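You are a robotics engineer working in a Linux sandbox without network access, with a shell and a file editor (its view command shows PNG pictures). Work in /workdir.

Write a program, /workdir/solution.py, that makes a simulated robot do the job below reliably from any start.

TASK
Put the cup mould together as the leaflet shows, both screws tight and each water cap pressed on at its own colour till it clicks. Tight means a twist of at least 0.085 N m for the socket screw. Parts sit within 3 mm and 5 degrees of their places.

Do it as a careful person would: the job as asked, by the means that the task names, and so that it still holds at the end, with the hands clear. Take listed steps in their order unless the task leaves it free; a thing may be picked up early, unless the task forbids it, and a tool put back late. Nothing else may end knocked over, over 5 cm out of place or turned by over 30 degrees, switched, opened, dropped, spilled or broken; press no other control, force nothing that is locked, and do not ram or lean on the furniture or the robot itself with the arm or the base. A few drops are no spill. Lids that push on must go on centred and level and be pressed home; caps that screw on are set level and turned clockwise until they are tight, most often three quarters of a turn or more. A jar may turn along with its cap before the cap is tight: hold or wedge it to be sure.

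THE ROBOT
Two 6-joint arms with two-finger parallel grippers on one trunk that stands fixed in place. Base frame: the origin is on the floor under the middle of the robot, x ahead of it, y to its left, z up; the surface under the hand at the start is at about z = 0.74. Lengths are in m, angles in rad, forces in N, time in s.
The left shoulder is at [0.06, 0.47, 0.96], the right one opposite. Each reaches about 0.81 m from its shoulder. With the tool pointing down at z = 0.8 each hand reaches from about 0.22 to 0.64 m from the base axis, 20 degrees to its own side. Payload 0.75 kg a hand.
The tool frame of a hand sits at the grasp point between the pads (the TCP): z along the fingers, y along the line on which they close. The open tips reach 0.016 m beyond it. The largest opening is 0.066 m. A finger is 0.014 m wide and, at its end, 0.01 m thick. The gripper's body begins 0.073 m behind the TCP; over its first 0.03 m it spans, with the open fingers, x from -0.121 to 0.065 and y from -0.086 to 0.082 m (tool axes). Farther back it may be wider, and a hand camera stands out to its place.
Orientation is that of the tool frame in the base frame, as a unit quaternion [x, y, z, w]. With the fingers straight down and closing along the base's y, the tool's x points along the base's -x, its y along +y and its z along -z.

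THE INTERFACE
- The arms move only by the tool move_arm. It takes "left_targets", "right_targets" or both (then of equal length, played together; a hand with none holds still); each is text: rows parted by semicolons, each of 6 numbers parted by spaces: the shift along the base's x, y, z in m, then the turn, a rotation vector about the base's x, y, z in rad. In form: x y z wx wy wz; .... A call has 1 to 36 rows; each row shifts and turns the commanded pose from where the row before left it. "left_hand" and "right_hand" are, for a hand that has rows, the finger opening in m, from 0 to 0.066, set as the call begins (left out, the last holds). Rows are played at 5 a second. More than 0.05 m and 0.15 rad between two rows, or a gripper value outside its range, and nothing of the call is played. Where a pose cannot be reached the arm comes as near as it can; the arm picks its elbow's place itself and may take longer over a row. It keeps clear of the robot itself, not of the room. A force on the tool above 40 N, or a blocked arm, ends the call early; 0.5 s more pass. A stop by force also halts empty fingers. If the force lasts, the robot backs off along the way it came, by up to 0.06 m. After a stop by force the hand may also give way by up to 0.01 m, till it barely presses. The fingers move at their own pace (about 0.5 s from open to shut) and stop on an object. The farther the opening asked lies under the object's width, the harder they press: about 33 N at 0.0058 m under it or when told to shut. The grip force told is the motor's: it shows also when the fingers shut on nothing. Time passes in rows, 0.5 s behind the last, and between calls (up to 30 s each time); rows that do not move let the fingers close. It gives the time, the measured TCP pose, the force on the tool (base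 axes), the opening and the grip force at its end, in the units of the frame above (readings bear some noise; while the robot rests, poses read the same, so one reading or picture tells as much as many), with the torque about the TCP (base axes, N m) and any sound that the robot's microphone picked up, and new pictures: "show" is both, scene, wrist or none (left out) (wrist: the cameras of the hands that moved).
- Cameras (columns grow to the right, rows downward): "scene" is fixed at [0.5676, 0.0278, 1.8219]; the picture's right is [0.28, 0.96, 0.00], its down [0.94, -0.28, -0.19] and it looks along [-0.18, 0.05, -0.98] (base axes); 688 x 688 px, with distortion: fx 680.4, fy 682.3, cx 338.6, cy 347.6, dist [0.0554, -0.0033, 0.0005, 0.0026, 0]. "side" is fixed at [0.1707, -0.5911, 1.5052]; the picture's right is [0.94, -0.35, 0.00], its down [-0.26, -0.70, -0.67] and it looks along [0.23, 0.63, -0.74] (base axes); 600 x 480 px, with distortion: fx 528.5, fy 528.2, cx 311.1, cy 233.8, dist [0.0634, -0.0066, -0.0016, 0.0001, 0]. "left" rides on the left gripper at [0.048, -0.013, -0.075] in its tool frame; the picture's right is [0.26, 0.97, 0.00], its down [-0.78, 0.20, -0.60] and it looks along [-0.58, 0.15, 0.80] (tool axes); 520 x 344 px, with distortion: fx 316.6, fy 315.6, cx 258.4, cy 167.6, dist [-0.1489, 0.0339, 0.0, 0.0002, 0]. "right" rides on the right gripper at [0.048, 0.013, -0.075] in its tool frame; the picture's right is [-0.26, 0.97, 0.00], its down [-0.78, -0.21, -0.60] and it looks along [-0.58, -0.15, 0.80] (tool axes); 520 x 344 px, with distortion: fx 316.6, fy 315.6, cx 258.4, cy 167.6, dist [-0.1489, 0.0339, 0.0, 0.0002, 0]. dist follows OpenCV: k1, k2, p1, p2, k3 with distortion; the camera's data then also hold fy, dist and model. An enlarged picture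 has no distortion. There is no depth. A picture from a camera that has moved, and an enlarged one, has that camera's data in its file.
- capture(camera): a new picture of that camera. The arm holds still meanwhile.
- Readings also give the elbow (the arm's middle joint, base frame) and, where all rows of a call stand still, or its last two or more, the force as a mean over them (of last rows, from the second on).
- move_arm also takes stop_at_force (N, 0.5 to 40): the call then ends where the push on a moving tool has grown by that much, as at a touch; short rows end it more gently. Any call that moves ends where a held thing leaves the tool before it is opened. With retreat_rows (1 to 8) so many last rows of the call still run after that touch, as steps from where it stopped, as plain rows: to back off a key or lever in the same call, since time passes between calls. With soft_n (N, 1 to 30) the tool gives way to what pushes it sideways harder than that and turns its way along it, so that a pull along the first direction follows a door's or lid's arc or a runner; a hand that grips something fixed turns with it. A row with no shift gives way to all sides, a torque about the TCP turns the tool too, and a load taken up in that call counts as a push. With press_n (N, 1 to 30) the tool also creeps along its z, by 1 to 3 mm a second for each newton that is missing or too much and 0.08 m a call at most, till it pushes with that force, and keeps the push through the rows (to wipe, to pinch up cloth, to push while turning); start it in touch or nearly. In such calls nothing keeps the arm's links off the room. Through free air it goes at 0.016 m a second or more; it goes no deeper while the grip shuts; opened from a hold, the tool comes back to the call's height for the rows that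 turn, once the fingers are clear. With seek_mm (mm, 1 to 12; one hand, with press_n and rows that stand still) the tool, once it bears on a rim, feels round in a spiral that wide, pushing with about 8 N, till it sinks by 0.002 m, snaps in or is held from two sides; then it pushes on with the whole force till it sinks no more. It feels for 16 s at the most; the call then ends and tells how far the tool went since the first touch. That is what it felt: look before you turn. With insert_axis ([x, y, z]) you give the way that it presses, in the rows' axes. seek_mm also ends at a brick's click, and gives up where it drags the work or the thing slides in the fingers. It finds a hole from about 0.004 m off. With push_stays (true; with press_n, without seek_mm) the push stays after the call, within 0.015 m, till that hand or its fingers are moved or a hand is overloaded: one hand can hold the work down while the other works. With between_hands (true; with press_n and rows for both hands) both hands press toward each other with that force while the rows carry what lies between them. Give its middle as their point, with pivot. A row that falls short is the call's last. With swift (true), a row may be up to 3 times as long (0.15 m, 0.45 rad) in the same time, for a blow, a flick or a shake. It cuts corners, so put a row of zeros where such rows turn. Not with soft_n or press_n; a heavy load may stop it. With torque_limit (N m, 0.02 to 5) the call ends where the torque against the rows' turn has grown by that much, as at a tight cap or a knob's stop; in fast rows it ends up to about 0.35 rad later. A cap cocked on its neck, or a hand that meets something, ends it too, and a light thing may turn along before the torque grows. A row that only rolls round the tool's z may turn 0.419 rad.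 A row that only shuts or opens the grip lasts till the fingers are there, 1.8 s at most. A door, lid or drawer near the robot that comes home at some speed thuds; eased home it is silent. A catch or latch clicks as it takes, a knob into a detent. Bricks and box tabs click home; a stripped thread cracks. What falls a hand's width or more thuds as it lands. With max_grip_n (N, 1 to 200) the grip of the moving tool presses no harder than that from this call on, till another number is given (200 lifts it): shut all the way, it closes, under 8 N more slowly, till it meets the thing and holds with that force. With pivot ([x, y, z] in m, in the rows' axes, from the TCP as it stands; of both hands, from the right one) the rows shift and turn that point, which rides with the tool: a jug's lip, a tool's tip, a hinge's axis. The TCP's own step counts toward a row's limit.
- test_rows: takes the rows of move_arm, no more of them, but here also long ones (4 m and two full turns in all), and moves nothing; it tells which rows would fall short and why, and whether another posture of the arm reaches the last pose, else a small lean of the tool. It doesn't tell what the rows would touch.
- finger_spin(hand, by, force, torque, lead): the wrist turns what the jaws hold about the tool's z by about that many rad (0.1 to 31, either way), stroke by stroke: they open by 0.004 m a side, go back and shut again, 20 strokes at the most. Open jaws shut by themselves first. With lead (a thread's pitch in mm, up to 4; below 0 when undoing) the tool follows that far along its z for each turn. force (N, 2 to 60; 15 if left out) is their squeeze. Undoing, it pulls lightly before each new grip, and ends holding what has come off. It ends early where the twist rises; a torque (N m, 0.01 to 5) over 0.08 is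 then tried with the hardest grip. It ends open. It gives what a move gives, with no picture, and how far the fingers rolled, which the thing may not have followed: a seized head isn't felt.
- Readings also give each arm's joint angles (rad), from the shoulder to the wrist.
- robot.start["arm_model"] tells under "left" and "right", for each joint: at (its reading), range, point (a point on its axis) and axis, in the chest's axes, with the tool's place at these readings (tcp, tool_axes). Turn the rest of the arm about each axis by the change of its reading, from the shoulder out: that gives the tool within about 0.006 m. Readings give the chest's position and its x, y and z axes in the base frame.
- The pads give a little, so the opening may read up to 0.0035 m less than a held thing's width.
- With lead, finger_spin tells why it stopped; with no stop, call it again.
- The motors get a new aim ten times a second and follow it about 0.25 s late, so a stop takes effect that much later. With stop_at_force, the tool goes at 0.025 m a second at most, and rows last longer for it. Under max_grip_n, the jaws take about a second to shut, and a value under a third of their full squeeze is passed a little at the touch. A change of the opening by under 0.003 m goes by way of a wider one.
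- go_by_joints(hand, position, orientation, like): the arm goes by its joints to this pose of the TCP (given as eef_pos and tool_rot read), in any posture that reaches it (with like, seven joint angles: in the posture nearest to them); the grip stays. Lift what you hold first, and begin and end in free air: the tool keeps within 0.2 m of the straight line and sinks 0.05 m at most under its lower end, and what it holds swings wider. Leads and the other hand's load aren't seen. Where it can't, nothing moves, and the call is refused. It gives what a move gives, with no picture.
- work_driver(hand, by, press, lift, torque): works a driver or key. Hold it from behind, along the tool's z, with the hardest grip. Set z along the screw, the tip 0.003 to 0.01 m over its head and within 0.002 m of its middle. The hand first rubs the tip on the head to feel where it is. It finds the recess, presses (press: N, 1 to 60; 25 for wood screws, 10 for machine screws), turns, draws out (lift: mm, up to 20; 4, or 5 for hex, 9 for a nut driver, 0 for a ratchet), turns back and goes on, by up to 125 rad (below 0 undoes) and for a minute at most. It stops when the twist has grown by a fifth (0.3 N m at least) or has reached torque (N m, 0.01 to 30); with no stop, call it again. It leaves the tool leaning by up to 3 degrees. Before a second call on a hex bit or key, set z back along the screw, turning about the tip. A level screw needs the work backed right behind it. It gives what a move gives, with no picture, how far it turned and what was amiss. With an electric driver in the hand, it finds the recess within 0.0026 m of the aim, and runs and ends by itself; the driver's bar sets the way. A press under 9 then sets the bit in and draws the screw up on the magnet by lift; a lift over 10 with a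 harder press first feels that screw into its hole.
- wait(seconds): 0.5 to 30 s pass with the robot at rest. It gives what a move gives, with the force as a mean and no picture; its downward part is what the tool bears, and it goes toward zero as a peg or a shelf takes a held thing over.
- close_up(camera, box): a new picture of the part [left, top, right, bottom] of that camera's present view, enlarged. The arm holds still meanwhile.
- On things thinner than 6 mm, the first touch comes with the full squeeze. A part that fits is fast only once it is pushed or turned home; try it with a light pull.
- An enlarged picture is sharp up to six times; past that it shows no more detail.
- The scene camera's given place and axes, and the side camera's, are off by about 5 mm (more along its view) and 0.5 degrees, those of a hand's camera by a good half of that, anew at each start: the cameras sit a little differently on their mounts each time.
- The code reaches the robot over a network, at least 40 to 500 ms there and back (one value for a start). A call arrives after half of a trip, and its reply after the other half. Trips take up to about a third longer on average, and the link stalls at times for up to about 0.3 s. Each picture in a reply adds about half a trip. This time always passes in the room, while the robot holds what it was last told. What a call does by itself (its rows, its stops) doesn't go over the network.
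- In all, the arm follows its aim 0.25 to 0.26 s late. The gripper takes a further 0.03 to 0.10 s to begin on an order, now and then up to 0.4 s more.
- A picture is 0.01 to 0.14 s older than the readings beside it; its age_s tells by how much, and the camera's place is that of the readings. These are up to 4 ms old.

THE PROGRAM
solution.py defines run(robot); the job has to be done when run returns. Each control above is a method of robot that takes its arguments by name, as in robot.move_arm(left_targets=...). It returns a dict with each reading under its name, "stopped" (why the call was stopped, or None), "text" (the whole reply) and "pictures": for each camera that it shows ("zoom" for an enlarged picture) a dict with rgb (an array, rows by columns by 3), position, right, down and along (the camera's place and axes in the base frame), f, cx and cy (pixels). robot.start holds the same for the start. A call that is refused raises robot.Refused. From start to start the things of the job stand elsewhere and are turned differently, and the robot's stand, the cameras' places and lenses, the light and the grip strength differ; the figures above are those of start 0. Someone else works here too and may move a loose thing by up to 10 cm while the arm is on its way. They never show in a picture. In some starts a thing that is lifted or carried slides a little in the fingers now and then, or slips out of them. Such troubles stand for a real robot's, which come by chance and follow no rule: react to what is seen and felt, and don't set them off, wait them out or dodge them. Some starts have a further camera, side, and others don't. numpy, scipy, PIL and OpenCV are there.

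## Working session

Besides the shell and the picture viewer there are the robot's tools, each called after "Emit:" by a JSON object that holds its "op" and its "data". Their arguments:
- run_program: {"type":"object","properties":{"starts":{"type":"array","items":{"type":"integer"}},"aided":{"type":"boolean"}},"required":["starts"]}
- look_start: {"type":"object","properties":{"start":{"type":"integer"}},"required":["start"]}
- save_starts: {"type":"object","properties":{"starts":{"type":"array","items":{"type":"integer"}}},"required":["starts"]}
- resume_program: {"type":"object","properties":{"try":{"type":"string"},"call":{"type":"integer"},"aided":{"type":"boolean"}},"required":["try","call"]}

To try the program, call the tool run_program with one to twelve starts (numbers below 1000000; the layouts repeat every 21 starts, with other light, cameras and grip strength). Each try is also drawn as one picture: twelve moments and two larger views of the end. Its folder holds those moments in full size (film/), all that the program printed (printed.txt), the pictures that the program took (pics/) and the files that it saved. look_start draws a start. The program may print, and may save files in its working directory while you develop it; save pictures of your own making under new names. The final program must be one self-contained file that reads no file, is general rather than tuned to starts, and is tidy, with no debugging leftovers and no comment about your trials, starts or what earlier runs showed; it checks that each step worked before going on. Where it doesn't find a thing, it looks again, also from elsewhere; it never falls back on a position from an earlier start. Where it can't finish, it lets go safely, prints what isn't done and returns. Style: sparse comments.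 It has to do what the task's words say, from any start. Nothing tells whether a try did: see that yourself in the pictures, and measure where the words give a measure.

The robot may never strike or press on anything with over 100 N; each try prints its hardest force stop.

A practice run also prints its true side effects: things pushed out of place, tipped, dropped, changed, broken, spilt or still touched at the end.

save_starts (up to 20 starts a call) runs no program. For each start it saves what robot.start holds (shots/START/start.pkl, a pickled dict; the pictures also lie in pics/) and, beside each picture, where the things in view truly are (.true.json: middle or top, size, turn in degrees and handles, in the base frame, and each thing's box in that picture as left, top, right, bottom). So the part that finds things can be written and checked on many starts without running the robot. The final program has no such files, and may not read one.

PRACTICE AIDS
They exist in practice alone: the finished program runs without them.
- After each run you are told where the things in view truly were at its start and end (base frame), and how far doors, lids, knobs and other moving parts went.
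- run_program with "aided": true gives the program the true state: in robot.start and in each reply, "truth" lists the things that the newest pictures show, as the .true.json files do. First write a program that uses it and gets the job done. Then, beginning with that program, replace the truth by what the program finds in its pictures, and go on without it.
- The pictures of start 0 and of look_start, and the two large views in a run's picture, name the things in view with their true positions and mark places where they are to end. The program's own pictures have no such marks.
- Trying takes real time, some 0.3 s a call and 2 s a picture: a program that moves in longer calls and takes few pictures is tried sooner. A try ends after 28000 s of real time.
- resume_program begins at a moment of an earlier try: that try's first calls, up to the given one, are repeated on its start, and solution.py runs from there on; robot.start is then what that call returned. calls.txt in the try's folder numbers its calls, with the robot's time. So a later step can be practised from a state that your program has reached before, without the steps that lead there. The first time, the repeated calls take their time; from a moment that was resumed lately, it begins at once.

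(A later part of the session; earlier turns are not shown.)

```bash
cd /workdir; cat src/arm.py
```

```text
OPEN = 0.066
PINCH = np.array([0.0041, 0, 0.0125])
TRAVEL = TABLE + 0.185
REACH = 0.596
LOWEST = np.array([-3.0, -1.6, 0.48, -3.0, 0.22, -3.0])
HIGHEST = np.array([3.0, 1.21, 3.0, 3.0, 2.15, 3.0])
BAND = np.array([1.8, 12.5, 6.5, 2.2, 2.8, 3.0]) * 1e-3
GIVE = np.array([0, 2.1, 1.9, 14, 7.7, 0]) * 1e-3
JERK = np.array([0.8, 2.0, 2.2, 0.9, 1.7, 1.0]) * 1e-3
TICK = 1.534e-3
LOCAL = np.array([0.0005] * 3 + [0.0012] * 3)
ERRORS = np.r_[0.02, 0.012, 0.012, 0.06, 0.04, 0.04, [0.007] * 3, [0.002] * 3, LOCAL]


class Trouble(Exception):
    """A step did not work."""


class Stop(Trouble):
    """The robot ended a move early."""


def lever(r):
    """Carries a small motion, shift and turn, over to a point r away."""
    return np.block([[np.eye(3), np.cross(np.eye(3), r).T], [np.zeros((3, 3)), np.eye(3)]])


def raised(T, height):
    return pose(p=height * UP) @ T


def backed(T, distance):
    return T @ pose(p=-distance * UP)


def spaced(length):
    return np.linspace(0, length, 1 + int(np.ceil(length / 0.015)))


def straight(A, B, step):
    x = small_motion(B @ inv(A), A[:3, 3])
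    n = 1 + int(max(np.linalg.norm(x[:3]) / step, np.linalg.norm(x[3:]) / 0.11))
    return [motion(x * k / n, A[:3, 3]) @ A for k in range(1, n + 1)]


class Arm:
    """One arm. It learns its joints' friction from the readings, and where the hand truly is from pictures."""

    def __init__(self, robot, side):
        self.robot, self.side, self.reading = robot, side, robot.start
        self.load = self.hold = self.grip = self.shown = None
        self.push, self.opening, self.retreat, self.clicks, self.mishaps = 0.0, OPEN, (0, 0), 0, Counter()
        self.aim = fk(side, self.q + 0.7 * self.sag(self.q))
        self.band = BAND.copy()
        self.friction_cov = np.array([np.diag([0.004, b / 5]) ** 2 for b in BAND])
        self.errors, self.cov = np.zeros(18), np.diag(ERRORS ** 2)
        told = pose(Rotation.from_quat(self.read("tool_rot")).as_matrix(), self.read("eef_pos"))
        self.mount = inv(told) @ View(robot.start["pictures"][side]).T

    def read(self, name):
        return self.reading[f"{self.side}_{name}"]

    @property
    def q(self):
        return np.delete(self.read("joint angles"), 2) * JOINT_SIGN[self.side]

    @property
    def width(self):
        return self.read("gripper_width")

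    def holds(self, kind):
        return self.load is not None and self.load.kind == kind

    def sag(self, q):
        """How far each joint's aim must lead to bear the weight of the arm and its load, and to push down."""
        T, points, axes = chain(self.side, q)
        load = (MASS.get(self.load.kind, 0) if self.load else 0) - self.push / 9.81
        masses = ((0.8, points[1:3].mean(0), 1), (0.7, points[2:4].mean(0), 2), (1.2, apply(T, -0.12 * UP), 5),
                  (load, apply(T, PINCH), 5))
        return GIVE * sum(9.81 * m * (np.cross(at - points, UP) * axes).sum(1) * (np.arange(6) <= last)
                          for m, at, last in masses)

    def tool(self, q=None):
        e = self.errors
        T = motion(e[6:12], SHOULDER[self.side]) @ fk(self.side, (self.q if q is None else q) + e[:6])
        return motion(e[12:], T[:3, 3]) @ T

    def held(self):
        return self.tool() @ self.grip

    def nominal(self, T):
        T = T.copy()
        T[..., :3, 3] -= self.errors[12:15]
        T[..., :3, :3] = rot(-self.errors[15:]) @ T[..., :3, :3]
        return inv(motion(self.errors[6:12], SHOULDER[self.side])) @ T

    def joints(self, T):
        return ik(self.side, self.nominal(T)) - self.errors[:6]

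    def reaches(self, T):
        q = self.joints(T)
        near = np.linalg.norm([wrist(self.side, T)[..., :2], T[..., :2, 3] - SHOULDER[self.side][:2]], axis=-1).min(0) < 0.2
        near |= (T[..., 0, 3] < 0.24) & (T[..., 2, 3] < 0.9)
        return ((q > LOWEST) & (q < HIGHEST)).all(-1) & (q[..., 2] + self.errors[2] > LOWEST[2]) & ~near

    def slopes(self, q, point):
        """How the hand moves at the point with each of the hidden errors."""
        to_point = lever(point - fk(self.side, q)[:3, 3])
        return np.hstack([to_point @ jacobian(self.side, q), lever(point - SHOULDER[self.side]), to_point])

    def learn(self, q, point, x, C):
        """Takes in that the hand was seen x, with covariance C, away from where it was thought to be."""
        H = self.slopes(q, point)
        gain = self.cov @ H.T @ np.linalg.inv(H @ self.cov @ H.T + C)
        self.errors = self.errors + gain @ x
        self.cov = self.cov - gain @ H @ self.cov

    def forget(self, before, after):
        keep = np.r_[np.ones(12), np.full(6, np.exp(-np.linalg.norm(after - before) / 0.5))]
        self.errors, self.cov = self.errors * keep, self.cov * np.outer(keep, keep)
        J = jacobian(self.side, after) * (after != before) * 0.3 * TICK
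        self.cov[12:, 12:] += np.diag((1 - keep[12:] ** 2) * LOCAL ** 2) + J @ J.T

    def call(self, control, **arguments):
        before = self.q
        self.reading = control(**arguments)
        self.clicks += bool(re.search("heard.*(click|snap)", self.reading["text"]))
        self.forget(before, self.q)

    def lose_aim(self):
        """A stop sets the aim to the measured pose, from which the arm sinks as far as friction lets it."""
        self.push = 0.0
        sag = self.sag(self.q)
        self.aim = fk(self.side, self.q + sag - np.clip(sag, -self.band, self.band))
        self.friction_cov[:, 0, 0] = (2 * BAND + 0.005) ** 2

    def play(self, aims, opening=None, **options):
        rows = []
        for T in aims:
            x = small_motion(T @ inv(self.aim), self.aim[:3, 3])
            n = 1 + int(max(np.linalg.norm(x[:3]) / 0.049, np.linalg.norm(x[3:]) / 0.148))
            rows += [" ".join(f"{v:.7f}" for v in x / n)] * n
            self.aim = T
        if opening is not None:
            options[f"{self.side}_hand"] = float(np.clip(opening, 0, OPEN))
        for i in range(0, len(rows), 36):
            self.call(self.robot.move_arm, **{f"{self.side}_targets": ";".join(rows[i:i + 36])}, **options)
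            if self.reading["stopped"]:
                self.lose_aim()
                raise Stop(f"the {self.side} arm was stopped: {self.reading['stopped']}")

    def follow(self, path, opening=None, free=True, push=0.0, **options):
        """Goes through these joint angles, each joint's aim leading by what its friction takes, and eases to rest."""
        start = last = self.q
        aims = [ik(self.side, self.aim)]
        command, way = aims[0] - self.sag(start), np.zeros(6)
        self.push = push
        for q in path:
            moves = np.abs(q - last) > 0.3 * TICK
            way = np.where(moves, np.sign(q - last), way)
            last = np.where(moves, q, last)
            command = np.where(moves, q + way * self.band, command)
            aims.append(command + self.sag(last))
        while np.abs(aims[-1] - aims[-2]).max() > 0.004:
            aims.insert(-1, (aims[-1] + aims[-2]) / 2)
        self.play([fk(self.side, q) for q in aims[1:] + aims[-1:]], opening, **options)
        LOG.append((self.side, free, start, last, way, command, self.q, self.band.copy(), len(path)))  #D
        if free and not push:
            self.learn_friction(command - self.q - way * self.band, way, np.linalg.norm(last - start))

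    def learn_friction(self, misses, way, distance):
        command = ik(self.side, self.aim)
        for j, P in enumerate(self.friction_cov):
            P += np.diag([0.003, 0.05 * BAND[j]]) ** 2 * (0.01 + min(distance, 1.5))
            if way[j]:
                h = np.array([1, way[j]])
                gain = P @ h / (h @ P @ h + JERK[j] ** 2)
                command[j] -= gain[0] * misses[j]
                self.band[j] = np.clip(self.band[j] + gain[1] * misses[j], 0.5 * BAND[j], 1.7 * BAND[j])
                P -= np.outer(gain, h @ P)
        self.aim = fk(self.side, command)

    def go(self, poses, opening=None, free=True, **options):
        self.follow([self.joints(T) for T in poses], opening, free, **options)

    def line(self, T, step=0.02, opening=None, free=True, **options):
        self.go(straight(self.tool(), T, step), opening, free, **options)

    def rub(self, point, push, radius, shift=np.zeros(3)):
        """Pushes down while the point slides by shift and circles. Shoulder and elbow keep their aims."""
        joints = [0, 3, 4, 5]
        J = self.slopes(self.q, point)[:, joints] * np.array([1, 1, 0.3, 0.05, 0.05, 0.08])[:, None]
        steps = np.zeros((6, 3))
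        steps[joints] = np.linalg.pinv(J)[:, :3]
        sizes = np.r_[0, 0, 0.5, [1] * 9, 0.5, 0] if radius else np.zeros(3)
        places = [shift * min(1, k / 3) + radius * size * rz(k * np.pi / 4)[:, 0] for k, size in enumerate(sizes)]
        self.follow([self.q + steps @ p for p in places], free=False, push=push)

    def slant(self, point):
        """How the point moves, for each unit that it rises, when the shoulder alone moves."""
        way = self.slopes(self.q, point)[:3, 1]
        return way / way[2]

    def dip(self, point, depth):
        """Lowers the point by the shoulder alone, so that the other joints add no scatter."""
        step = -depth / self.slopes(self.q, point)[2, 1] * np.eye(6)[1]
        self.follow([self.q + k * step for k in (0.5, 1)], free=False)

    def relax(self, opening=None):
        self.push = 0.0
        self.play([fk(self.side, self.q + self.sag(self.q))] * 2, opening)

    def set_fingers(self, opening, **options):
        self.play([self.aim] * 2, opening, **options)

    def settle(self, T, point, slack, tries=10):
        """Brings the hand to T, within slack at the point, by as few joints as will do: each adds its own scatter."""
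        for attempt in range(tries + 1):
            error = small_motion(T @ inv(self.tool()), point) / slack
            if np.linalg.norm(error) < 1 or attempt == tries:
                return attempt
            J = self.slopes(self.q, point)[:, :6] / slack[:, None]
            options = []
            for joints in (list(c) for n in range(1, 7) for c in combinations(range(6), n)):
                step = np.zeros(6)
                step[joints] = np.linalg.lstsq(J[:, joints], error, rcond=None)[0]
                options.append((((error - J @ step) ** 2).sum() + ((J * JERK)[:, joints] ** 2).sum(), step))
            self.follow([self.q + min(options, key=first)[1]])

    def polar(self, T):
        """The wrist's bearing and distance from the shoulder, the tool's height, its heading off that bearing, its lean."""
        x, y, _ = wrist(self.side, T)
        bearing, heading = np.arctan2(y, x), np.arctan2(-T[0, 1], T[1, 1])
        lean = np.arctan2(T[:3, 2] @ rz(heading)[:, 0], -T[2, 2])
        return np.array([bearing, np.hypot(x, y), T[2, 3], wrap(heading - bearing), lean])

    def from_polar(self, c):
        R = tool_rot(c[0] + c[3], c[4])
        return pose(R, [*(SHOULDER[self.side] + c[1] * rz(c[0])[:, 0] + HAND * R[:, 2])[:2], c[2]])

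    def ascent(self, T, height):
        """Poses from T straight up by height, drawn in where that is out of reach."""
        poses = np.array([raised(T, z) for z in spaced(max(height, 0))])
        W = wrist(self.side, self.nominal(poses))
        out, most = np.hypot(W[:, 0], W[:, 1]), np.clip(np.linalg.norm(W[0]), REACH, REACH + 0.002)
        poses[:, :2, 3] -= W[:, :2] * np.maximum(1 - np.sqrt(most ** 2 - W[:, 2] ** 2) / out, 0)[:, None]
        return list(poses)

    def way_up(self, T, lift=0.0, back=0.0):
        """Poses from T up by lift, back along the fingers, and on up to travelling height."""
        way = self.ascent(T, lift)
        way += [backed(way[-1], d) for d in spaced(back)[1:]]
        return way + self.ascent(way[-1], TRAVEL + 0.035 * self.holds("key") - way[-1][2, 3])[1:]

    def sweep(self, *stations):
        poses = []
        for a, b in zip(stations, stations[1:]):
            d = np.abs(b - a)
            n = 1 + int(max(np.hypot(0.7 * d[0], np.hypot(d[1], d[2])) / 0.04, (d[0] + d[3] + d[4]) / 0.13))
            poses += [self.from_polar(a + (b - a) * k / n) for k in range(1, n + 1)]
        return poses

    def folded(self, bearing):
        """A resting pose near the shoulder; the bearing counts outward."""
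        bearing *= np.sign(SHOULDER[self.side][1])
        return pose(tool_rot(bearing), SHOULDER[self.side] + rz(bearing) @ (0.26, 0, 0.02))

    def shadow(self, T, eye):
        """The share of the table that the arm, with its hand at T, hides from the eye."""
        joints = chain(self.side, ik(self.side, T))[1]
        P = np.vstack([np.linspace(a, b, 8) for a, b in zip(joints[1:4], [*joints[2:4], T[:3, 3]])])
        rays = grid((X, 0.24, 0.02), (Y, 0.5, 0.02)) + (0.48, 0, TABLE) - eye
        misses = np.linalg.norm(np.cross(rays[:, None], P - eye), axis=2).min(1) / np.linalg.norm(rays, axis=1)
        return np.mean(misses < 0.07)

    def view(self):
        view = View(self.robot.capture(camera=self.side)["pictures"][self.side])
        view.q, view.told = self.q, view.T
        view.T = self.tool() @ self.mount
        snapshot(self)  #D
        return view

    def enlarge(self, view, point, width):
        """An enlarged picture, about that wide at the point, of the view just taken."""
        extent = np.array([view.w, view.h]) * np.clip(width / pixel_size(view, point) / view.w, 1 / 6, 1)
        corner = np.clip(view.project(point) - extent / 2, 0, (view.w, view.h) - extent)
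        box = [int(b) for b in (*corner, *(corner + extent))]
        near = View(self.robot.close_up(camera=self.side, box=box)["pictures"]["zoom"])
        near.T = view.T @ inv(view.told) @ near.T
        return near

    def own_fingers(self, q=None):
        return fingers(self.width, 1.0), self.tool(q)

    def calibrate_mount(self, views):
        """Finds where the camera truly sits on the hand from the open fingers in its pictures."""
        shape, here = fingers(self.width), np.eye(4)
        shifts, found = grid(*[(e, 0.011, 0.001) for e in np.eye(3)]), []
        for view in views:
            view.T = self.mount
        E = outline(views[0], shape, here)
        start = shifts[sum(shift_scores(view, E, here, shifts, 3) for view in views).argmax()]
        for view in views:
            D = align(view, [(shape, here)], [], self.mount[:3, 3], [0.003] * 3 + [0.005] * 3, start=np.r_[start, 0, 0, 0])[0]
            found.append(small_motion(D, self.mount[:3, 3]))
        self.mount = inv(motion(np.median(found, 0), self.mount[:3, 3])) @ self.mount

    def lost_load(self):
        return self.width < self.hold.width - 0.0055

    def feel_load(self):
        if self.lost_load():
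            raise Trouble(f"the {self.load.kind} has slipped from the fingers")

    def check_grip(self, view):
        """Measures how the part sits in the fingers; if it shows worse than before, it may have slid."""
        self.feel_load()
        thing, tool = self.load, self.tool()
        held, pinch, across = tool @ self.grip, apply(tool, PINCH), tool[:3, 1]
        up = held[:3, 2]
        ahead = np.cross(across, up)
        shifts = [0.0008 * ahead, 0.0001 * across, 0.0006 * up]
        turns = [0.002 * ahead, 0.015 * across, (1e-6 if thing.round else 0.003) * up]
        spread = np.array([np.r_[s, 0, 0, 0] for s in shifts] + [np.r_[0, 0, 0, t] for t in turns]).T

        def fit(reaches, rise=0.0, tilt=0.0):
            T = motion(np.r_[rise * up, tilt * across], pinch) @ held
            D, share, _ = align(view, [(thing.solids, T)], [self.own_fingers()], pinch, spread, reaches, spacing=2.0)
            return share, D @ T

        share, T = fit((3, 2, 2))
        if share < min(self.shown - 0.06, 0.8) or share < 0.55:
            starts = [(rise, 0) for rise in np.arange(0.006, -0.02, -0.003)] + [(0, tilt) for tilt in (-0.14, -0.07, 0.07, 0.14)]
            other = max((fit((8, 6, 4, 3, 2, 2), *start) for start in starts), key=first)
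            log("   wide", round(share, 2), round(other[0], 2), (small_motion(other[1] @ inv(held), pinch) * 1e3).round(1))  #D
            if other[0] > share + 0.06:
                share, T = other
        thing.T, self.grip, self.shown = T, inv(tool) @ T, share
        x = small_motion(inv(self.first_grip) @ self.grip, np.zeros(3))  #D
        log("   in hand", round(share, 2), (x[:3] * 1e3).round(2), np.degrees(x[3:]).round(2))  #D

    def locate(self, view, bodies, hiding=(), doubt=0.0):
        """Finds the hand from where known things show in its picture; doubt is how well they are known."""
        view.T = self.tool(view.q) @ self.mount
        eye, hiding = view.T[:3, 3], [self.own_fingers(view.q), *hiding]
        E = scene_outline(view, bodies, hiding, 7)
        if len(E) < 40:
            return 0.0
        H = self.slopes(view.q, eye)
        prior = 4 * H @ self.cov @ H.T + np.diag([(doubt + 0.0004) ** 2] * 3 + [0.001 ** 2] * 3)
        shift, turn = (np.sqrt(np.trace(prior[k, k]) / 3) for k in (slice(3), slice(3, 6)))
        reach = min(0.04, 1.5 * (shift + 0.2 * turn))
        start, reaches = np.zeros(6), (8, 6, 4, 3, 2, 2)
        if reach > 0.005:
            right, down, along = view.T[:3, :3].T
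            shifts = grid((right, reach, 0.003), (down, reach, 0.003), (along, reach / 2, 0.007))
            fits = []
            for spin in grid((along, min(0.11, 1.5 * turn), 0.035)):
                scores = shift_scores(view, E, motion(np.r_[0, 0, 0, spin], eye), shifts, 6)
                fits.append((scores.max(), np.r_[shifts[scores.argmax()], spin]))
            start, reaches = max(fits, key=first)[1], (14, 12, 10, *reaches)
            prior += np.diag([0.003 ** 2] * 3 + [0.015 ** 2] * 3)
        D, share, C = align(view, bodies, hiding, eye, np.linalg.cholesky(prior), reaches, start)
        x = small_motion(inv(D), eye)
        log("   locate", len(E), round(share, 2), (small_motion(inv(D), self.tool(view.q)[:3, 3]) * 1e3).round(1), round(reach * 1e3, 1))  #D
        if share > 0.55:
            self.learn(view.q, eye, x, C + np.diag([doubt ** 2 + 1e-9] * 3 + [(2 * doubt) ** 2 + 1e-8] * 3))
            view.T = self.tool(view.q) @ self.mount
        return share
```

```bash
cd /workdir; cat src/fitter.py
```

```text
PECKS = 24
COARSE = np.array([0.002, 0.002, 0.001, 0.03, 0.03, 0.03])
SNUG = np.array([0.001, 0.001, 0.0008, 0.02, 0.02, 0.03])
FINE = np.array([0.0005, 0.0005, 0.0015, 0.012, 0.012, 0.05])


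class Fitter(Scout):
    """Takes things up and puts them in their places."""

    wanted = None

    def take(self, thing, plan):
        arm, kind, hold, stance = plan.arm, thing.kind, plan.hold, plan.take
        turn, giver = stance.turn, self.other(arm)

        def part():
            return thing.T @ turn

        self.travel(arm, arm.way_up(backed(part() @ hold.tool, LOOK_BACK), 0, stance.back - LOOK_BACK), stance.opening)
        arm.opening, arm.retreat = stance.opening, (0, stance.back - LOOK_BACK)
        self.look_at(arm, thing)
        arm.line(backed(part() @ hold.tool, 0.02), 0.012)
        arm.retreat = (0, stance.back - 0.02)
        self.look_at(arm, thing, 6)
        tool = part() @ hold.tool
        arm.retreat = (0, stance.back)
        arm.line(backed(tool, 0.003), 0.005)
        n = arm.settle(tool, apply(tool, PINCH), COARSE if hold.width > 0.015 and stance.cost < 5 else SNUG)
        log("   at grasp", n, (small_motion(arm.tool() @ inv(tool), apply(tool, PINCH)) * 1e3).round(1))  #D
        arm.relax(0)
        log("   gripped", arm.width, arm.read("gripper_force"), (small_motion(arm.tool() @ inv(tool), apply(tool, PINCH)) * 1e3).round(1))  #D
        if not -0.0045 < arm.width - hold.width < 0.002:
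            raise Trouble(f"the fingers missed the {kind}")
        grip = pose(inv(hold.tool)[:3, :3], (inv(arm.tool()) @ part())[:3, 3] * (1, 0, 1))
        arm.load, arm.hold, arm.grip, arm.retreat, arm.shown = thing, hold, grip, stance.way, 1.0
        arm.first_grip = grip  #D
        if giver.load is thing:
            self.let_go(giver, stance, arm.held())
            self.withdraw(giver)
        self.withdraw(arm)
        log("   lifted", arm.width, arm.read("contact_force"))  #D
        arm.check_grip(arm.view())

    def withdraw(self, arm):
        """Leaves by the way that was planned, gently at first."""
        way = arm.way_up(arm.tool(), *arm.retreat)
        if len(way) > 1:
            gentle = [T for A, B in zip(way, way[1:3]) for T in straight(A, B, 0.005)]
            arm.go(gentle + way[3:], free=False)
        arm.retreat = (0, 0)

    def off(self, arm, goal):  #D
        x = small_motion(inv(goal) @ arm.held(), np.zeros(3))  #D
        return np.r_[x[:3] * 1e3, np.degrees(x[3:])].round(2)  #D

    def let_go(self, arm, stance, T):
        arm.load.T, arm.load, arm.retreat = T, None, (0, stance.back)
        arm.relax()
        arm.set_fingers(stance.opening)
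        arm.line(backed(arm.tool(), 0.04), 0.008, free=False)
        arm.retreat = (0, stance.back - 0.04)

    def stand(self, arm, stance, spot):
        """Sets the part down on the table."""
        thing, T = arm.load, spot @ stance.turn

        def height():
            return (arm.held() - T)[2, 3]

        def look():
            view = arm.view()
            arm.check_grip(view)
            arm.locate(view, self.world.bodies(thing, self.world.one("leaflet")), [thing.body], doubt=0.001)

        self.travel(arm, arm.way_up(raised(T, 0.016) @ inv(arm.grip)))
        look()
        for _ in range(4):
            arm.settle(raised(T, 0.004) @ inv(arm.grip), T[:3, 3], np.array([0.003, 0.003, 0.0015, 0.012, 0.012, 0.05]))
            T[:2, 3] = arm.held()[:2, 3]
            for _ in range(4):
                if height() > 0.0004:
                    arm.line(raised(arm.tool(), -0.0003 - height()), 0.002, free=False)
                    log("   lowered", self.off(arm, T), arm.read("contact_force"))  #D
            look()
            log("   standing", self.off(arm, T))  #D
            if height() < 0.002 and (thing.fallen or arm.held()[2, 2] > np.cos(0.04)):
                break
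        x = small_motion(arm.held() @ inv(T), T[:3, 3]) * (1, 1, 0, 0, 0, 1)
        self.let_go(arm, stance, motion(x, T[:3, 3]) @ T)
        self.look_at(arm, thing)
        self.withdraw(arm)

    def aim_at(self, arm, mouth, slack, tries=4):
        """Holds the load over the mouth, on the line along which the shoulder will lower it."""
        point = mouth[:3, 3]
        for height in (0.003, None):
            height = height or max(arm.held()[2, 3] - point[2], 0.001)
            arm.settle(pose(p=height * arm.slant(point)) @ mouth @ inv(arm.grip), point, slack, tries)
        log("   ready", self.off(arm, mouth), (((arm.held()[:3, 3] - point) - arm.slant(point) * (arm.held()[2, 3] - point[2]))[:2] * 1e3).round(2))  #D

    def lower(self, arm, seat):
        """Lowers the load toward its seat for as long as it goes."""
        before = np.inf
        while 0.001 < (arm.held() - seat)[2, 3] < before - 0.003:
            before = (arm.held() - seat)[2, 3]
            arm.line(raised(seat, max(before - 0.011, 0)) @ inv(arm.grip), 0.003, free=False)
            log("   down", self.off(arm, seat), arm.read("contact_force"))  #D

    def peck(self, arm, target, mouth, then):
        """Sets the tip of a thin thing on the mouth of its hole again and again, till it sinks in.

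        The other hand watches, keeping clear of the poses that the thing is then to take."""
        point, slack, doubt = mouth[:3, 3], FINE * (0.8, 0.8, 0.7, 1.5, 1.5, 0.6), [0.0008] * 3 + [0.012] * 3
        arm.line(raised(mouth, 0.009) @ inv(arm.grip), 0.005)
        posts = self.posts(arm, point, [T @ inv(arm.grip) for T in then])
        self.watch(arm, target, point, posts, [0.003, 0.003, 0.002, 0.03, 0.03, 0.02])
        log("   hovering", self.off(arm, mouth))  #D
        for attempt in range(PECKS):
            self.aim_at(arm, mouth, slack)
            arm.dip(point, arm.held()[2, 3] - point[2] + 0.003)
            log("   dipped", self.off(arm, mouth), arm.read("contact_force"))  #D
            self.watch(arm, target, point, posts, doubt)
            x, y, z = arm.held()[:3, 3] - point
            log("   pecked", self.off(arm, mouth))  #D
            if z < -0.0016 and np.hypot(x, y) < 0.002:
                log("NOTE pecks", arm.load.kind, target.kind, attempt + 1)  #D
                return
            for _ in range(3):
                if arm.held()[2, 3] < point[2] + 0.0012:
                    arm.dip(point, arm.held()[2, 3] - point[2] - 0.003)
        raise Trouble(f"the {arm.load.kind} does not go into its hole")

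    def fit(self, arm, stance, goal):
        """Puts the part into the mould: it is rubbed round the rim till it sinks, and then pressed home."""
        thing, base = arm.load, self.world.one("base")
        step, plate, cap = STEPS[STAGE[thing.kind]], thing.kind in PLATES, "cap" in thing.kind
        rim = (step.rim - step.foot) * MM
        host = base if plate or cap else self.world.top()
        half_turns = round((yaw_of(host.T) - yaw_of(base.T)) / np.pi)
        level = upright(yaw_of(base.T) + np.pi * half_turns, [*base.T[:2, 3], host.T[2, 3]])
        place = inv(level) @ goal @ stance.turn
        slack = FINE * (1, 1, 1, 1, 1, 0.12) * 1.5 if plate else FINE
        clicks = arm.clicks

        def seat(height=0.0):
            return raised(host.T @ place, height)

        def off():
            return (arm.held() - seat())[:3, 3]

        def height():
            return off()[2] + 0.05 * plate * abs(arm.held()[2, 0])

        def rub_in():
            anew = True
            for attempt in range(12):
                if anew:
                    arm.line(seat(rim + 0.005) @ inv(arm.grip), 0.005, free=attempt == 0)
                    self.sight(arm)
                    log("   hover", self.off(arm, seat()))  #D
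                    self.aim_at(arm, seat(rim), slack, 3)
                    arm.dip(seat(rim)[:3, 3], off()[2] - rim + 0.0005)
                    log("   touch", self.off(arm, seat()), arm.read("contact_force"))  #D
                arm.rub(arm.held()[:3, 3], 6 + attempt % 3, 0.001 + 0.0004 * min(attempt, 6), -off() * (1, 1, 0))
                log("   rubbed", self.off(arm, seat()), arm.read("contact_force"))  #D
                self.sight(arm)
                log("   now at", self.off(arm, seat()))  #D
                if height() < rim - 0.004 and np.hypot(*off()[:2]) < 0.007:
                    log("NOTE slow fit", thing.kind, attempt) if attempt > 2 else 0  #D
                    return
                anew = attempt % 3 == 2 or arm.held()[2, 2] < np.cos(0.035)
            raise Trouble(f"the {thing.kind} does not go in")

        def press_home():
            for push in (6, 10, 14, 18, 22, 26) if cap else (6, 9, 12):
                self.lower(arm, seat())
                arm.rub(arm.held()[:3, 3], push, 0.00017 * min(push - 6, 6), -off() * (1, 1, 0) * (push > 6))
                log("   pressed", push, self.off(arm, seat()), arm.read("contact_force"))  #D
                self.sight(arm)
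                log("   sits", self.off(arm, seat()))  #D
                if arm.clicks > clicks if cap else height() < 0.0015 + 0.0001 * (push - 6):
                    return True
                if cap and push > 6 and height() > 0.0035:
                    break
            return False

        self.travel(arm, arm.way_up(seat(max(stance.way[0], rim + 0.014)) @ inv(arm.grip)))
        self.sight(arm)
        arm.retreat, home = (stance.way[0], 0), False
        try:
            if thing.kind == "screw":
                self.peck(arm, host, seat(rim), [seat()])
                self.lower(arm, seat(0.001))
                self.park(self.other(arm))
            else:
                for _ in range(5 if cap else 1):
                    if not home:
                        rub_in()
                        home = press_home()
        except Trouble:
            if not arm.lost_load():
                raise
        self.let_go(arm, stance, arm.held())
        self.confirm(arm, thing, seat(), home)
        self.withdraw(arm)

    def confirm(self, arm, thing, seat, pressed):
        """Checks in a picture that the part which was let go sits in its place."""
        view = self.sight(arm, thing)
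        others, fits = [*self.world.bodies(thing), arm.own_fingers()], []
        for T in (seat,) if pressed else (seat, raised(seat, (thing.T - seat)[2, 3]), thing.T):
            D, share, _ = align(view, [(thing.solids, T)], others, T[:3, 3], [0.0005, 0.0005, 0.004, 0.01, 0.01, 0.005],
                                (12, 8, 6, 4, 3, 2, 2))
            fits.append((share, D @ T))
        share, T = max(fits, key=first)
        log("   placed", thing.kind, pressed, round(share, 2), (small_motion(T @ inv(seat), seat[:3, 3]) * 1e3).round(1))  #D
        if share < (0.3 if pressed else 0.42):
            raise Trouble(f"the {thing.kind} is not in its place")
        thing.placed = pressed or "cap" not in thing.kind and np.linalg.norm((T - seat)[:3, 3]) < 0.0022
        thing.T, self.wanted = seat if thing.placed else T, None
        if not thing.placed:
            raise Trouble(f"the {thing.kind} does not go home")
```

```bash
cd /workdir; cat src/job.py dev/main.py dev/log.py dev/x_full.py
```

```text
THREAD_TURNS, PITCH = 4, 0.001
# Past its seat the screw's twist grows by about 0.22 N m for each radian.
TIGHT, AMPLE, PLAY = np.radians([25, 33, 8])
SIXTH = np.pi / 3


class Job(Fitter):
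    """Builds the mould in the leaflet's order."""

    def __init__(self, robot):
        super().__init__(robot)
        self.planner = self.key_plan = self.worker = self.key_yaw = self.was = self.unread = None
        self.seated, self.places = [], []

    def run_in(self, screw):
        """Turns the screw down by strokes of the whole hand about its axis, till the fingers slide on it."""
        arm, hold, yaws = self.planner.strokes(screw)
        log("run in", arm.side, np.degrees(hold.lean), np.degrees(yaws[[0, -1]]), hold.tool[:3, 3])  #D
        plate, opening = self.world.top(), hold.openings[0]
        place, screw.heading, bite = (inv(plate.T) @ screw.T)[:, 3], None, False

        def at(yaw, height=0.0):
            screw.T[:2, 3] = (plate.T @ place)[:2]
            return upright(yaw, [*screw.T[:2, 3], TABLE + SCREW_HOME + height]) @ hold.tool

        self.travel(arm, arm.way_up(at(yaws[0], 0.012)), opening)
        arm.opening, arm.retreat = opening, (0.02, 0)
        for _ in range(50):
            left = 2 * np.pi * THREAD_TURNS - screw.turned
            screw.T[2, 3] = TABLE + SCREW_HOME + PITCH * max(left / 2 / np.pi, 0)
            view, head = self.sight(arm, screw), apply(screw.T, 0.021 * UP)
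            if left < 0:
                near, before = arm.enlarge(view, head, 0.03), screw.heading
                keep("socket", CALLS[3], screw.T.copy(), near)  #D
                screw.heading, clear = socket_heading(near, screw.T, [arm.own_fingers()])
                log("   heading", np.degrees(screw.heading).round(1), round(clear, 2))  #D
                if bite and before is not None and abs(wrap(6 * (screw.heading - before))) < 1:
                    self.seated.append(screw)
                    log("NOTE seated", np.degrees(screw.turned).round())  #D
                    return self.withdraw(arm)
            height = max(screw.T[2, 3] - TABLE - SCREW_HOME - 0.001, 0.0007)
            arm.line(at(yaws[0], height + 0.001), 0.004)
            n = arm.settle(at(yaws[0], height), head, SNUG * (1, 1, 0.8, 1, 1, 1), 4)
            arm.relax(0)
            log("   shut", n, arm.width, (small_motion(arm.tool() @ inv(at(yaws[0])), head) * 1e3).round(1))  #D
            yaw, bite = yaws[0], 0.0065 < arm.width < 0.0108
            if bite:
                span = left + 0.6 if left >= 0 else SIXTH / 2 + 0.01
                arm.go([at(y, height) for y in yaws[1:] if yaws[0] - y < span], free=False)
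                yaw -= wrap(yaws[0] - yaw_of(arm.tool() @ inv(hold.tool)) - 2) + 2
                screw.turned += yaws[0] - yaw
            log("   turned", np.degrees(screw.turned).round(), arm.width, arm.read("contact_force"), arm.read("wrist_torque"), (small_motion(arm.tool() @ inv(at(yaw)), head) * 1e3).round(1))  #D
            arm.relax(opening)
            arm.go([at(yaw, 0.006), *(at(y, 0.012) for y in np.linspace(yaw, yaws[0], 2 + int((yaws[0] - yaw) / 0.14)))])
        raise Trouble("the screw does not run down")

    def hand_over(self, giver, hold):
        taker = self.other(giver)
        self.travel(giver, [self.planner.meeting(giver, taker, hold) @ inv(giver.grip)])
        giver.check_grip(giver.view())
        stance = Stance(0, HALF_TURN, hold.openings[0], LOOK_BACK, (0, 0))
        self.take(giver.load, Plan(0, taker, hold, stance, stance))

    def fetch_key(self):
        """Gives the arm that holds the key ready for work."""
        key = self.world.one("key")
        if not any(arm.load for arm in self.arms):
            self.key_plan, self.worker = self.planner.key_plans(self.seated)
            log("key", self.key_plan.arm.side, np.degrees(self.key_plan.hold.lean), self.key_plan.take, self.worker and np.degrees(self.worker[1].lean))  #D
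            self.wanted, self.key_yaw = key, yaw_of(key.T @ self.key_plan.take.turn)
            self.take(key, self.key_plan)
        if self.worker and self.key_plan.arm.load:
            self.hand_over(self.key_plan.arm, self.worker[1])
        return next(arm for arm in self.arms if arm.load)

    def tighten(self, screw):
        """Turns the seated screw on with the key."""
        arm = self.fetch_key()
        yaws = self.planner.key_stroke(arm, arm.hold, screw)[1]
        if yaws is None:
            raise Trouble("no way to work the key")
        start = yaws[0] - (yaws[0] - screw.heading) % SIXTH
        end = max(yaws[-1], start - (AMPLE - screw.twisted) - PLAY)
        heads = [upright(yaw, apply(screw.T, SCREW * UP)) for yaw in np.linspace(start, end, 9)]
        log("stroke", np.degrees([yaws[0], start, end, yaws[-1]]).round())  #D
        self.travel(arm, arm.way_up(raised(heads[0], 0.025) @ inv(arm.grip)))
        self.sight(arm)
        arm.retreat, self.unread = (0.02, 0), screw
        self.peck(arm, screw, heads[0], heads[::4])
        depth = (arm.held() - heads[0])[2, 3]
        arm.go([raised(T, depth) @ inv(arm.grip) for T in heads[1:]], free=False, push=4.0)
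        log("   turned", self.off(arm, heads[-1]), arm.read("contact_force"), arm.read("wrist_torque"), arm.width)  #D
        arm.relax()
        self.withdraw(arm)

    def read_socket(self, screw):
        """Reads off the screw's socket how far the key has turned it."""
        arm, head = min(self.arms, key=lambda a: a.load is not None), apply(screw.T, SCREW * UP)
        self.park(self.other(arm))
        vantages = list(self.vantages(arm, head, [self.other(arm).tool()]))
        if not vantages:
            raise Trouble("no way to see the screw")
        self.travel(arm, [min(vantages, key=lambda v: v[1][2] / (v[1] @ v[1]))[0]], OPEN)
        near = arm.enlarge(self.sight(arm, screw), head, 0.03)
        keep("socket", CALLS[3], screw.T.copy(), near)  #D
        heading, clear = socket_heading(near, screw.T, [])
        turn = (screw.heading - heading + 0.15) % SIXTH - 0.15
        screw.heading, screw.twisted, self.unread = heading, screw.twisted + turn, None
        log("NOTE twisted", np.degrees([heading, turn, screw.twisted]).round(1), round(clear, 2))  #D
        if turn < 0.08 and screw.twisted <= TIGHT:
            raise Trouble("the screw has not followed the key")

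    def return_key(self):
        arm, stance, holder = self.key_plan.arm, self.key_plan.take, self.world.one("holder")
        if not arm.load:
            self.hand_over(self.other(arm), self.key_plan.hold)
        key, home = arm.load, upright(self.key_yaw, apply(holder.T, IN_HOLDER[:3, 3]))
        mouth = raised(home, (HOLDER - KEY_FOOT) * MM)
        self.travel(arm, arm.way_up(raised(mouth, 0.02) @ inv(arm.grip)))
        self.sight(arm)
        arm.retreat = stance.way
        self.peck(arm, holder, mouth, [home])
        self.lower(arm, home)
        self.park(self.other(arm))
        self.let_go(arm, stance, home)
        self.look_at(arm, key)
        self.wanted = None
        self.withdraw(arm)

    def carry_out(self, move):
        arm, thing = move.plan.arm, move.thing
        log(thing.kind, arm.side, np.degrees(move.plan.hold.lean).round(), [(round(s.cost, 1), round(yaw_of(s.turn), 2), *np.round([s.opening, s.back, *s.way], 3).tolist()) for s in move.plan[3:]], thing.T[:3, 3], move.goal[:3, 3], move.final)  #D
        self.wanted, self.was = thing, Thing(thing.kind, thing.T)
        arm.mishaps[thing.kind, move.plan.hold.lean] += 1
        self.take(thing, move.plan)
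        (self.fit if move.final else self.stand)(arm, move.plan.put, move.goal)
        arm.mishaps[thing.kind, move.plan.hold.lean] -= 1
        self.wanted = None

    def free_hands(self):
        """Takes the hands away from the work, and sets down the part that they still hold."""
        for arm in self.out[:]:
            if arm.load and arm.lost_load():
                arm.load.T, arm.load = arm.held(), None
            if not arm.load:
                arm.relax(max(arm.opening, arm.width))
            self.withdraw(arm)
        for arm in self.arms:
            if arm.load and arm.load.loose:
                self.stand(arm, *self.planner.refuge(arm))
                self.wanted = None

    def recover(self):
        """Clears the hands and finds again the thing that they were at."""
        self.free_hands()
        world, thing = self.world, self.wanted
        if thing and not any(arm.load for arm in self.arms):
            if thing.kind == "key":
                self.clear_view()
                whole = world.picture("scene")
                world.find_key(whole, world.tiles("scene", whole))
            elif thing in world.things and not thing.placed:
                world.things.remove(thing)
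                world.upset.add(thing.kind)
                world.lost = [self.was, thing]
                self.places = [t.middle for t in world.lost][:1 + (np.linalg.norm(thing.middle - self.was.middle)> 0.08)]
            self.wanted = None
        if world.missing() and not any(arm.load for arm in self.arms):
            self.search(self.places)

    def advance(self, stage):
        """Takes the next action of this step of the leaflet; False when none is left."""
        screws = [t for t in self.world.things if t.kind == "screw" and t.placed]
        loose, slack = [t for t in screws if t not in self.seated], [t for t in screws if t.twisted <= TIGHT]
        if self.planner.goals(STEPS[stage].kind):
            self.carry_out(self.planner.next_move(stage))
        elif loose:
            self.run_in(loose[0])
        elif self.unread:
            self.read_socket(self.unread)
        elif slack:
            self.tighten(slack[0])
        elif any(arm.load for arm in self.arms):
            self.return_key()
        else:
            return False
        return True

    def assemble(self):
        for stage in range(len(STEPS)):
            troubles, troubled, busy = 0, False, True
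            while busy:
                try:
                    if troubled:
                        self.recover()
                    troubled = False
                    busy = self.advance(stage)
                except Trouble as trouble:
                    log("TROUBLE", trouble)  #D
                    troubles, troubled = troubles + 1, True
                    if troubles > 9:
                        raise

    def prepare(self):
        self.clear_view()
        self.world.find_parts(*self.world.find_fixtures("scene"))
        log("missing", self.world.missing())  #D
        for arm in self.arms:
            self.calibrate(arm)
        self.search()
        self.planner = Planner(self.world, self.arms)

    def work(self):
        try:
            self.prepare()
            self.assemble()
        except Trouble as trouble:
            log("NOTE gave up:", trouble)
            self.free_hands()
        for arm in self.out[:]:
            self.park(arm)


def run(robot):
    LOGFILE.append(open("log.txt", "w"))
    robot = Counted(robot)
    try:
        job = Job(robot)
        WORLD.append(job.world)
        job.work()
    except Exception:
        traceback.print_exc(file=LOGFILE[0])
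        NOTES.append(traceback.format_exc()[-300:])
    log("NOTE end")
    dump()
    LOGFILE[0].close()
    print("\n".join(NOTES[-14:]))


import pickle, time, traceback
np.set_printoptions(precision=4, suppress=True, linewidth=200)
LOG, SNAPS, NOTES, WORLD, DATA = [], [], [], [], []
def dump():
    pickle.dump((LOG, SNAPS), open('log.pkl', 'wb'))
    pickle.dump(DATA, open('data.pkl', 'wb'))
def keep(*d):
    if len(DATA) < 170:
        DATA.append([dict(jpg=cv2.imencode('.jpg', x.rgb, [cv2.IMWRITE_JPEG_QUALITY, 93])[1], T=x.T, f=x.f, c=x.c, dist=x.dist) if isinstance(x, View) else x for x in d])
CALLS = [0, 0.0, time.time(), 0]
LOGFILE = []
def log(*a):
    head = f"[{CALLS[0]} p{CALLS[3]} {CALLS[1]:.0f}s {time.time() - CALLS[2]:.0f}r]"
    print(head, *a, flush=True, file=LOGFILE[0] if LOGFILE else None)
    if str(a[0]).startswith(("TROUBLE", "NOTE")):
        NOTES.append(head + " " + " ".join(map(str, a))[:110])
def snapshot(arm):
    w = WORLD[0]
    SNAPS.append(dict(p=CALLS[3], side=arm.side, q=arm.q, errors=arm.errors.copy(), cov=arm.cov.copy(), mount=arm.mount, width=arm.width,
                      load=w.things.index(arm.load) if arm.load in w.things else None, grip=arm.grip, tool=arm.tool(),
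                      things=[(t.kind, t.T.copy(), t.placed) for t in w.things], corrections=dict(w.corrections)))
class Counted:
    def __init__(s, robot):
        s.robot, s.start, s.Refused = robot, robot.start, robot.Refused
        s.seen = {}
    def __getattr__(s, name):
        def f(**k):
            CALLS[0] += 1
            r = getattr(s.robot, name)(**k)
            CALLS[1] = r.get("t", CALLS[1])
            CALLS[3] += bool(r.get("pictures"))
            if name not in ("capture", "close_up"):
                odd = [l for l in r["text"].split("\n") if not l.startswith(("t:", "left_", "right_", "chest", "stops so far")) and "joints allow" not in l]
                if odd: log("      TEXT", " | ".join(odd)[:300])
            for x in r.get("truth") or []:
                if "screw" in x["name"] and x["foot_top_z"][0] > 0.8:
                    key = tuple(np.round(x["centre"][:2], 2)); val = (x["foot_top_z"], x.get("yaw"))
                    if s.seen.get(key) != val and x["foot_top_z"][0] < 0.815: s.seen[key] = val; log("      TRUTH", x["centre"], x["foot_top_z"], x.get("yaw"))
            return r
        return f


def strip_test(job):
    screw = job.seated[-1]
    for k in range(4):
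        screw.twisted = -0.3
        job.tighten(screw)
        job.read_socket(screw)
        dump()
    job.return_key()


def run(robot):
    LOGFILE.append(open("log.txt", "w"))
    robot = Counted(robot)
    try:
        job = Job(robot)
        WORLD.append(job.world)
        job.work()
        dump()
        if job.world.one("base").T[1, 3] < -0.1 and len(job.seated) == 2:
            log("NOTE strip test")
            strip_test(job)
    except Exception:
        traceback.print_exc(file=LOGFILE[0])
        NOTES.append(traceback.format_exc()[-300:])
    log("NOTE end")
    dump()
    LOGFILE[0].close()
    print("\n".join(NOTES[-14:]))
```

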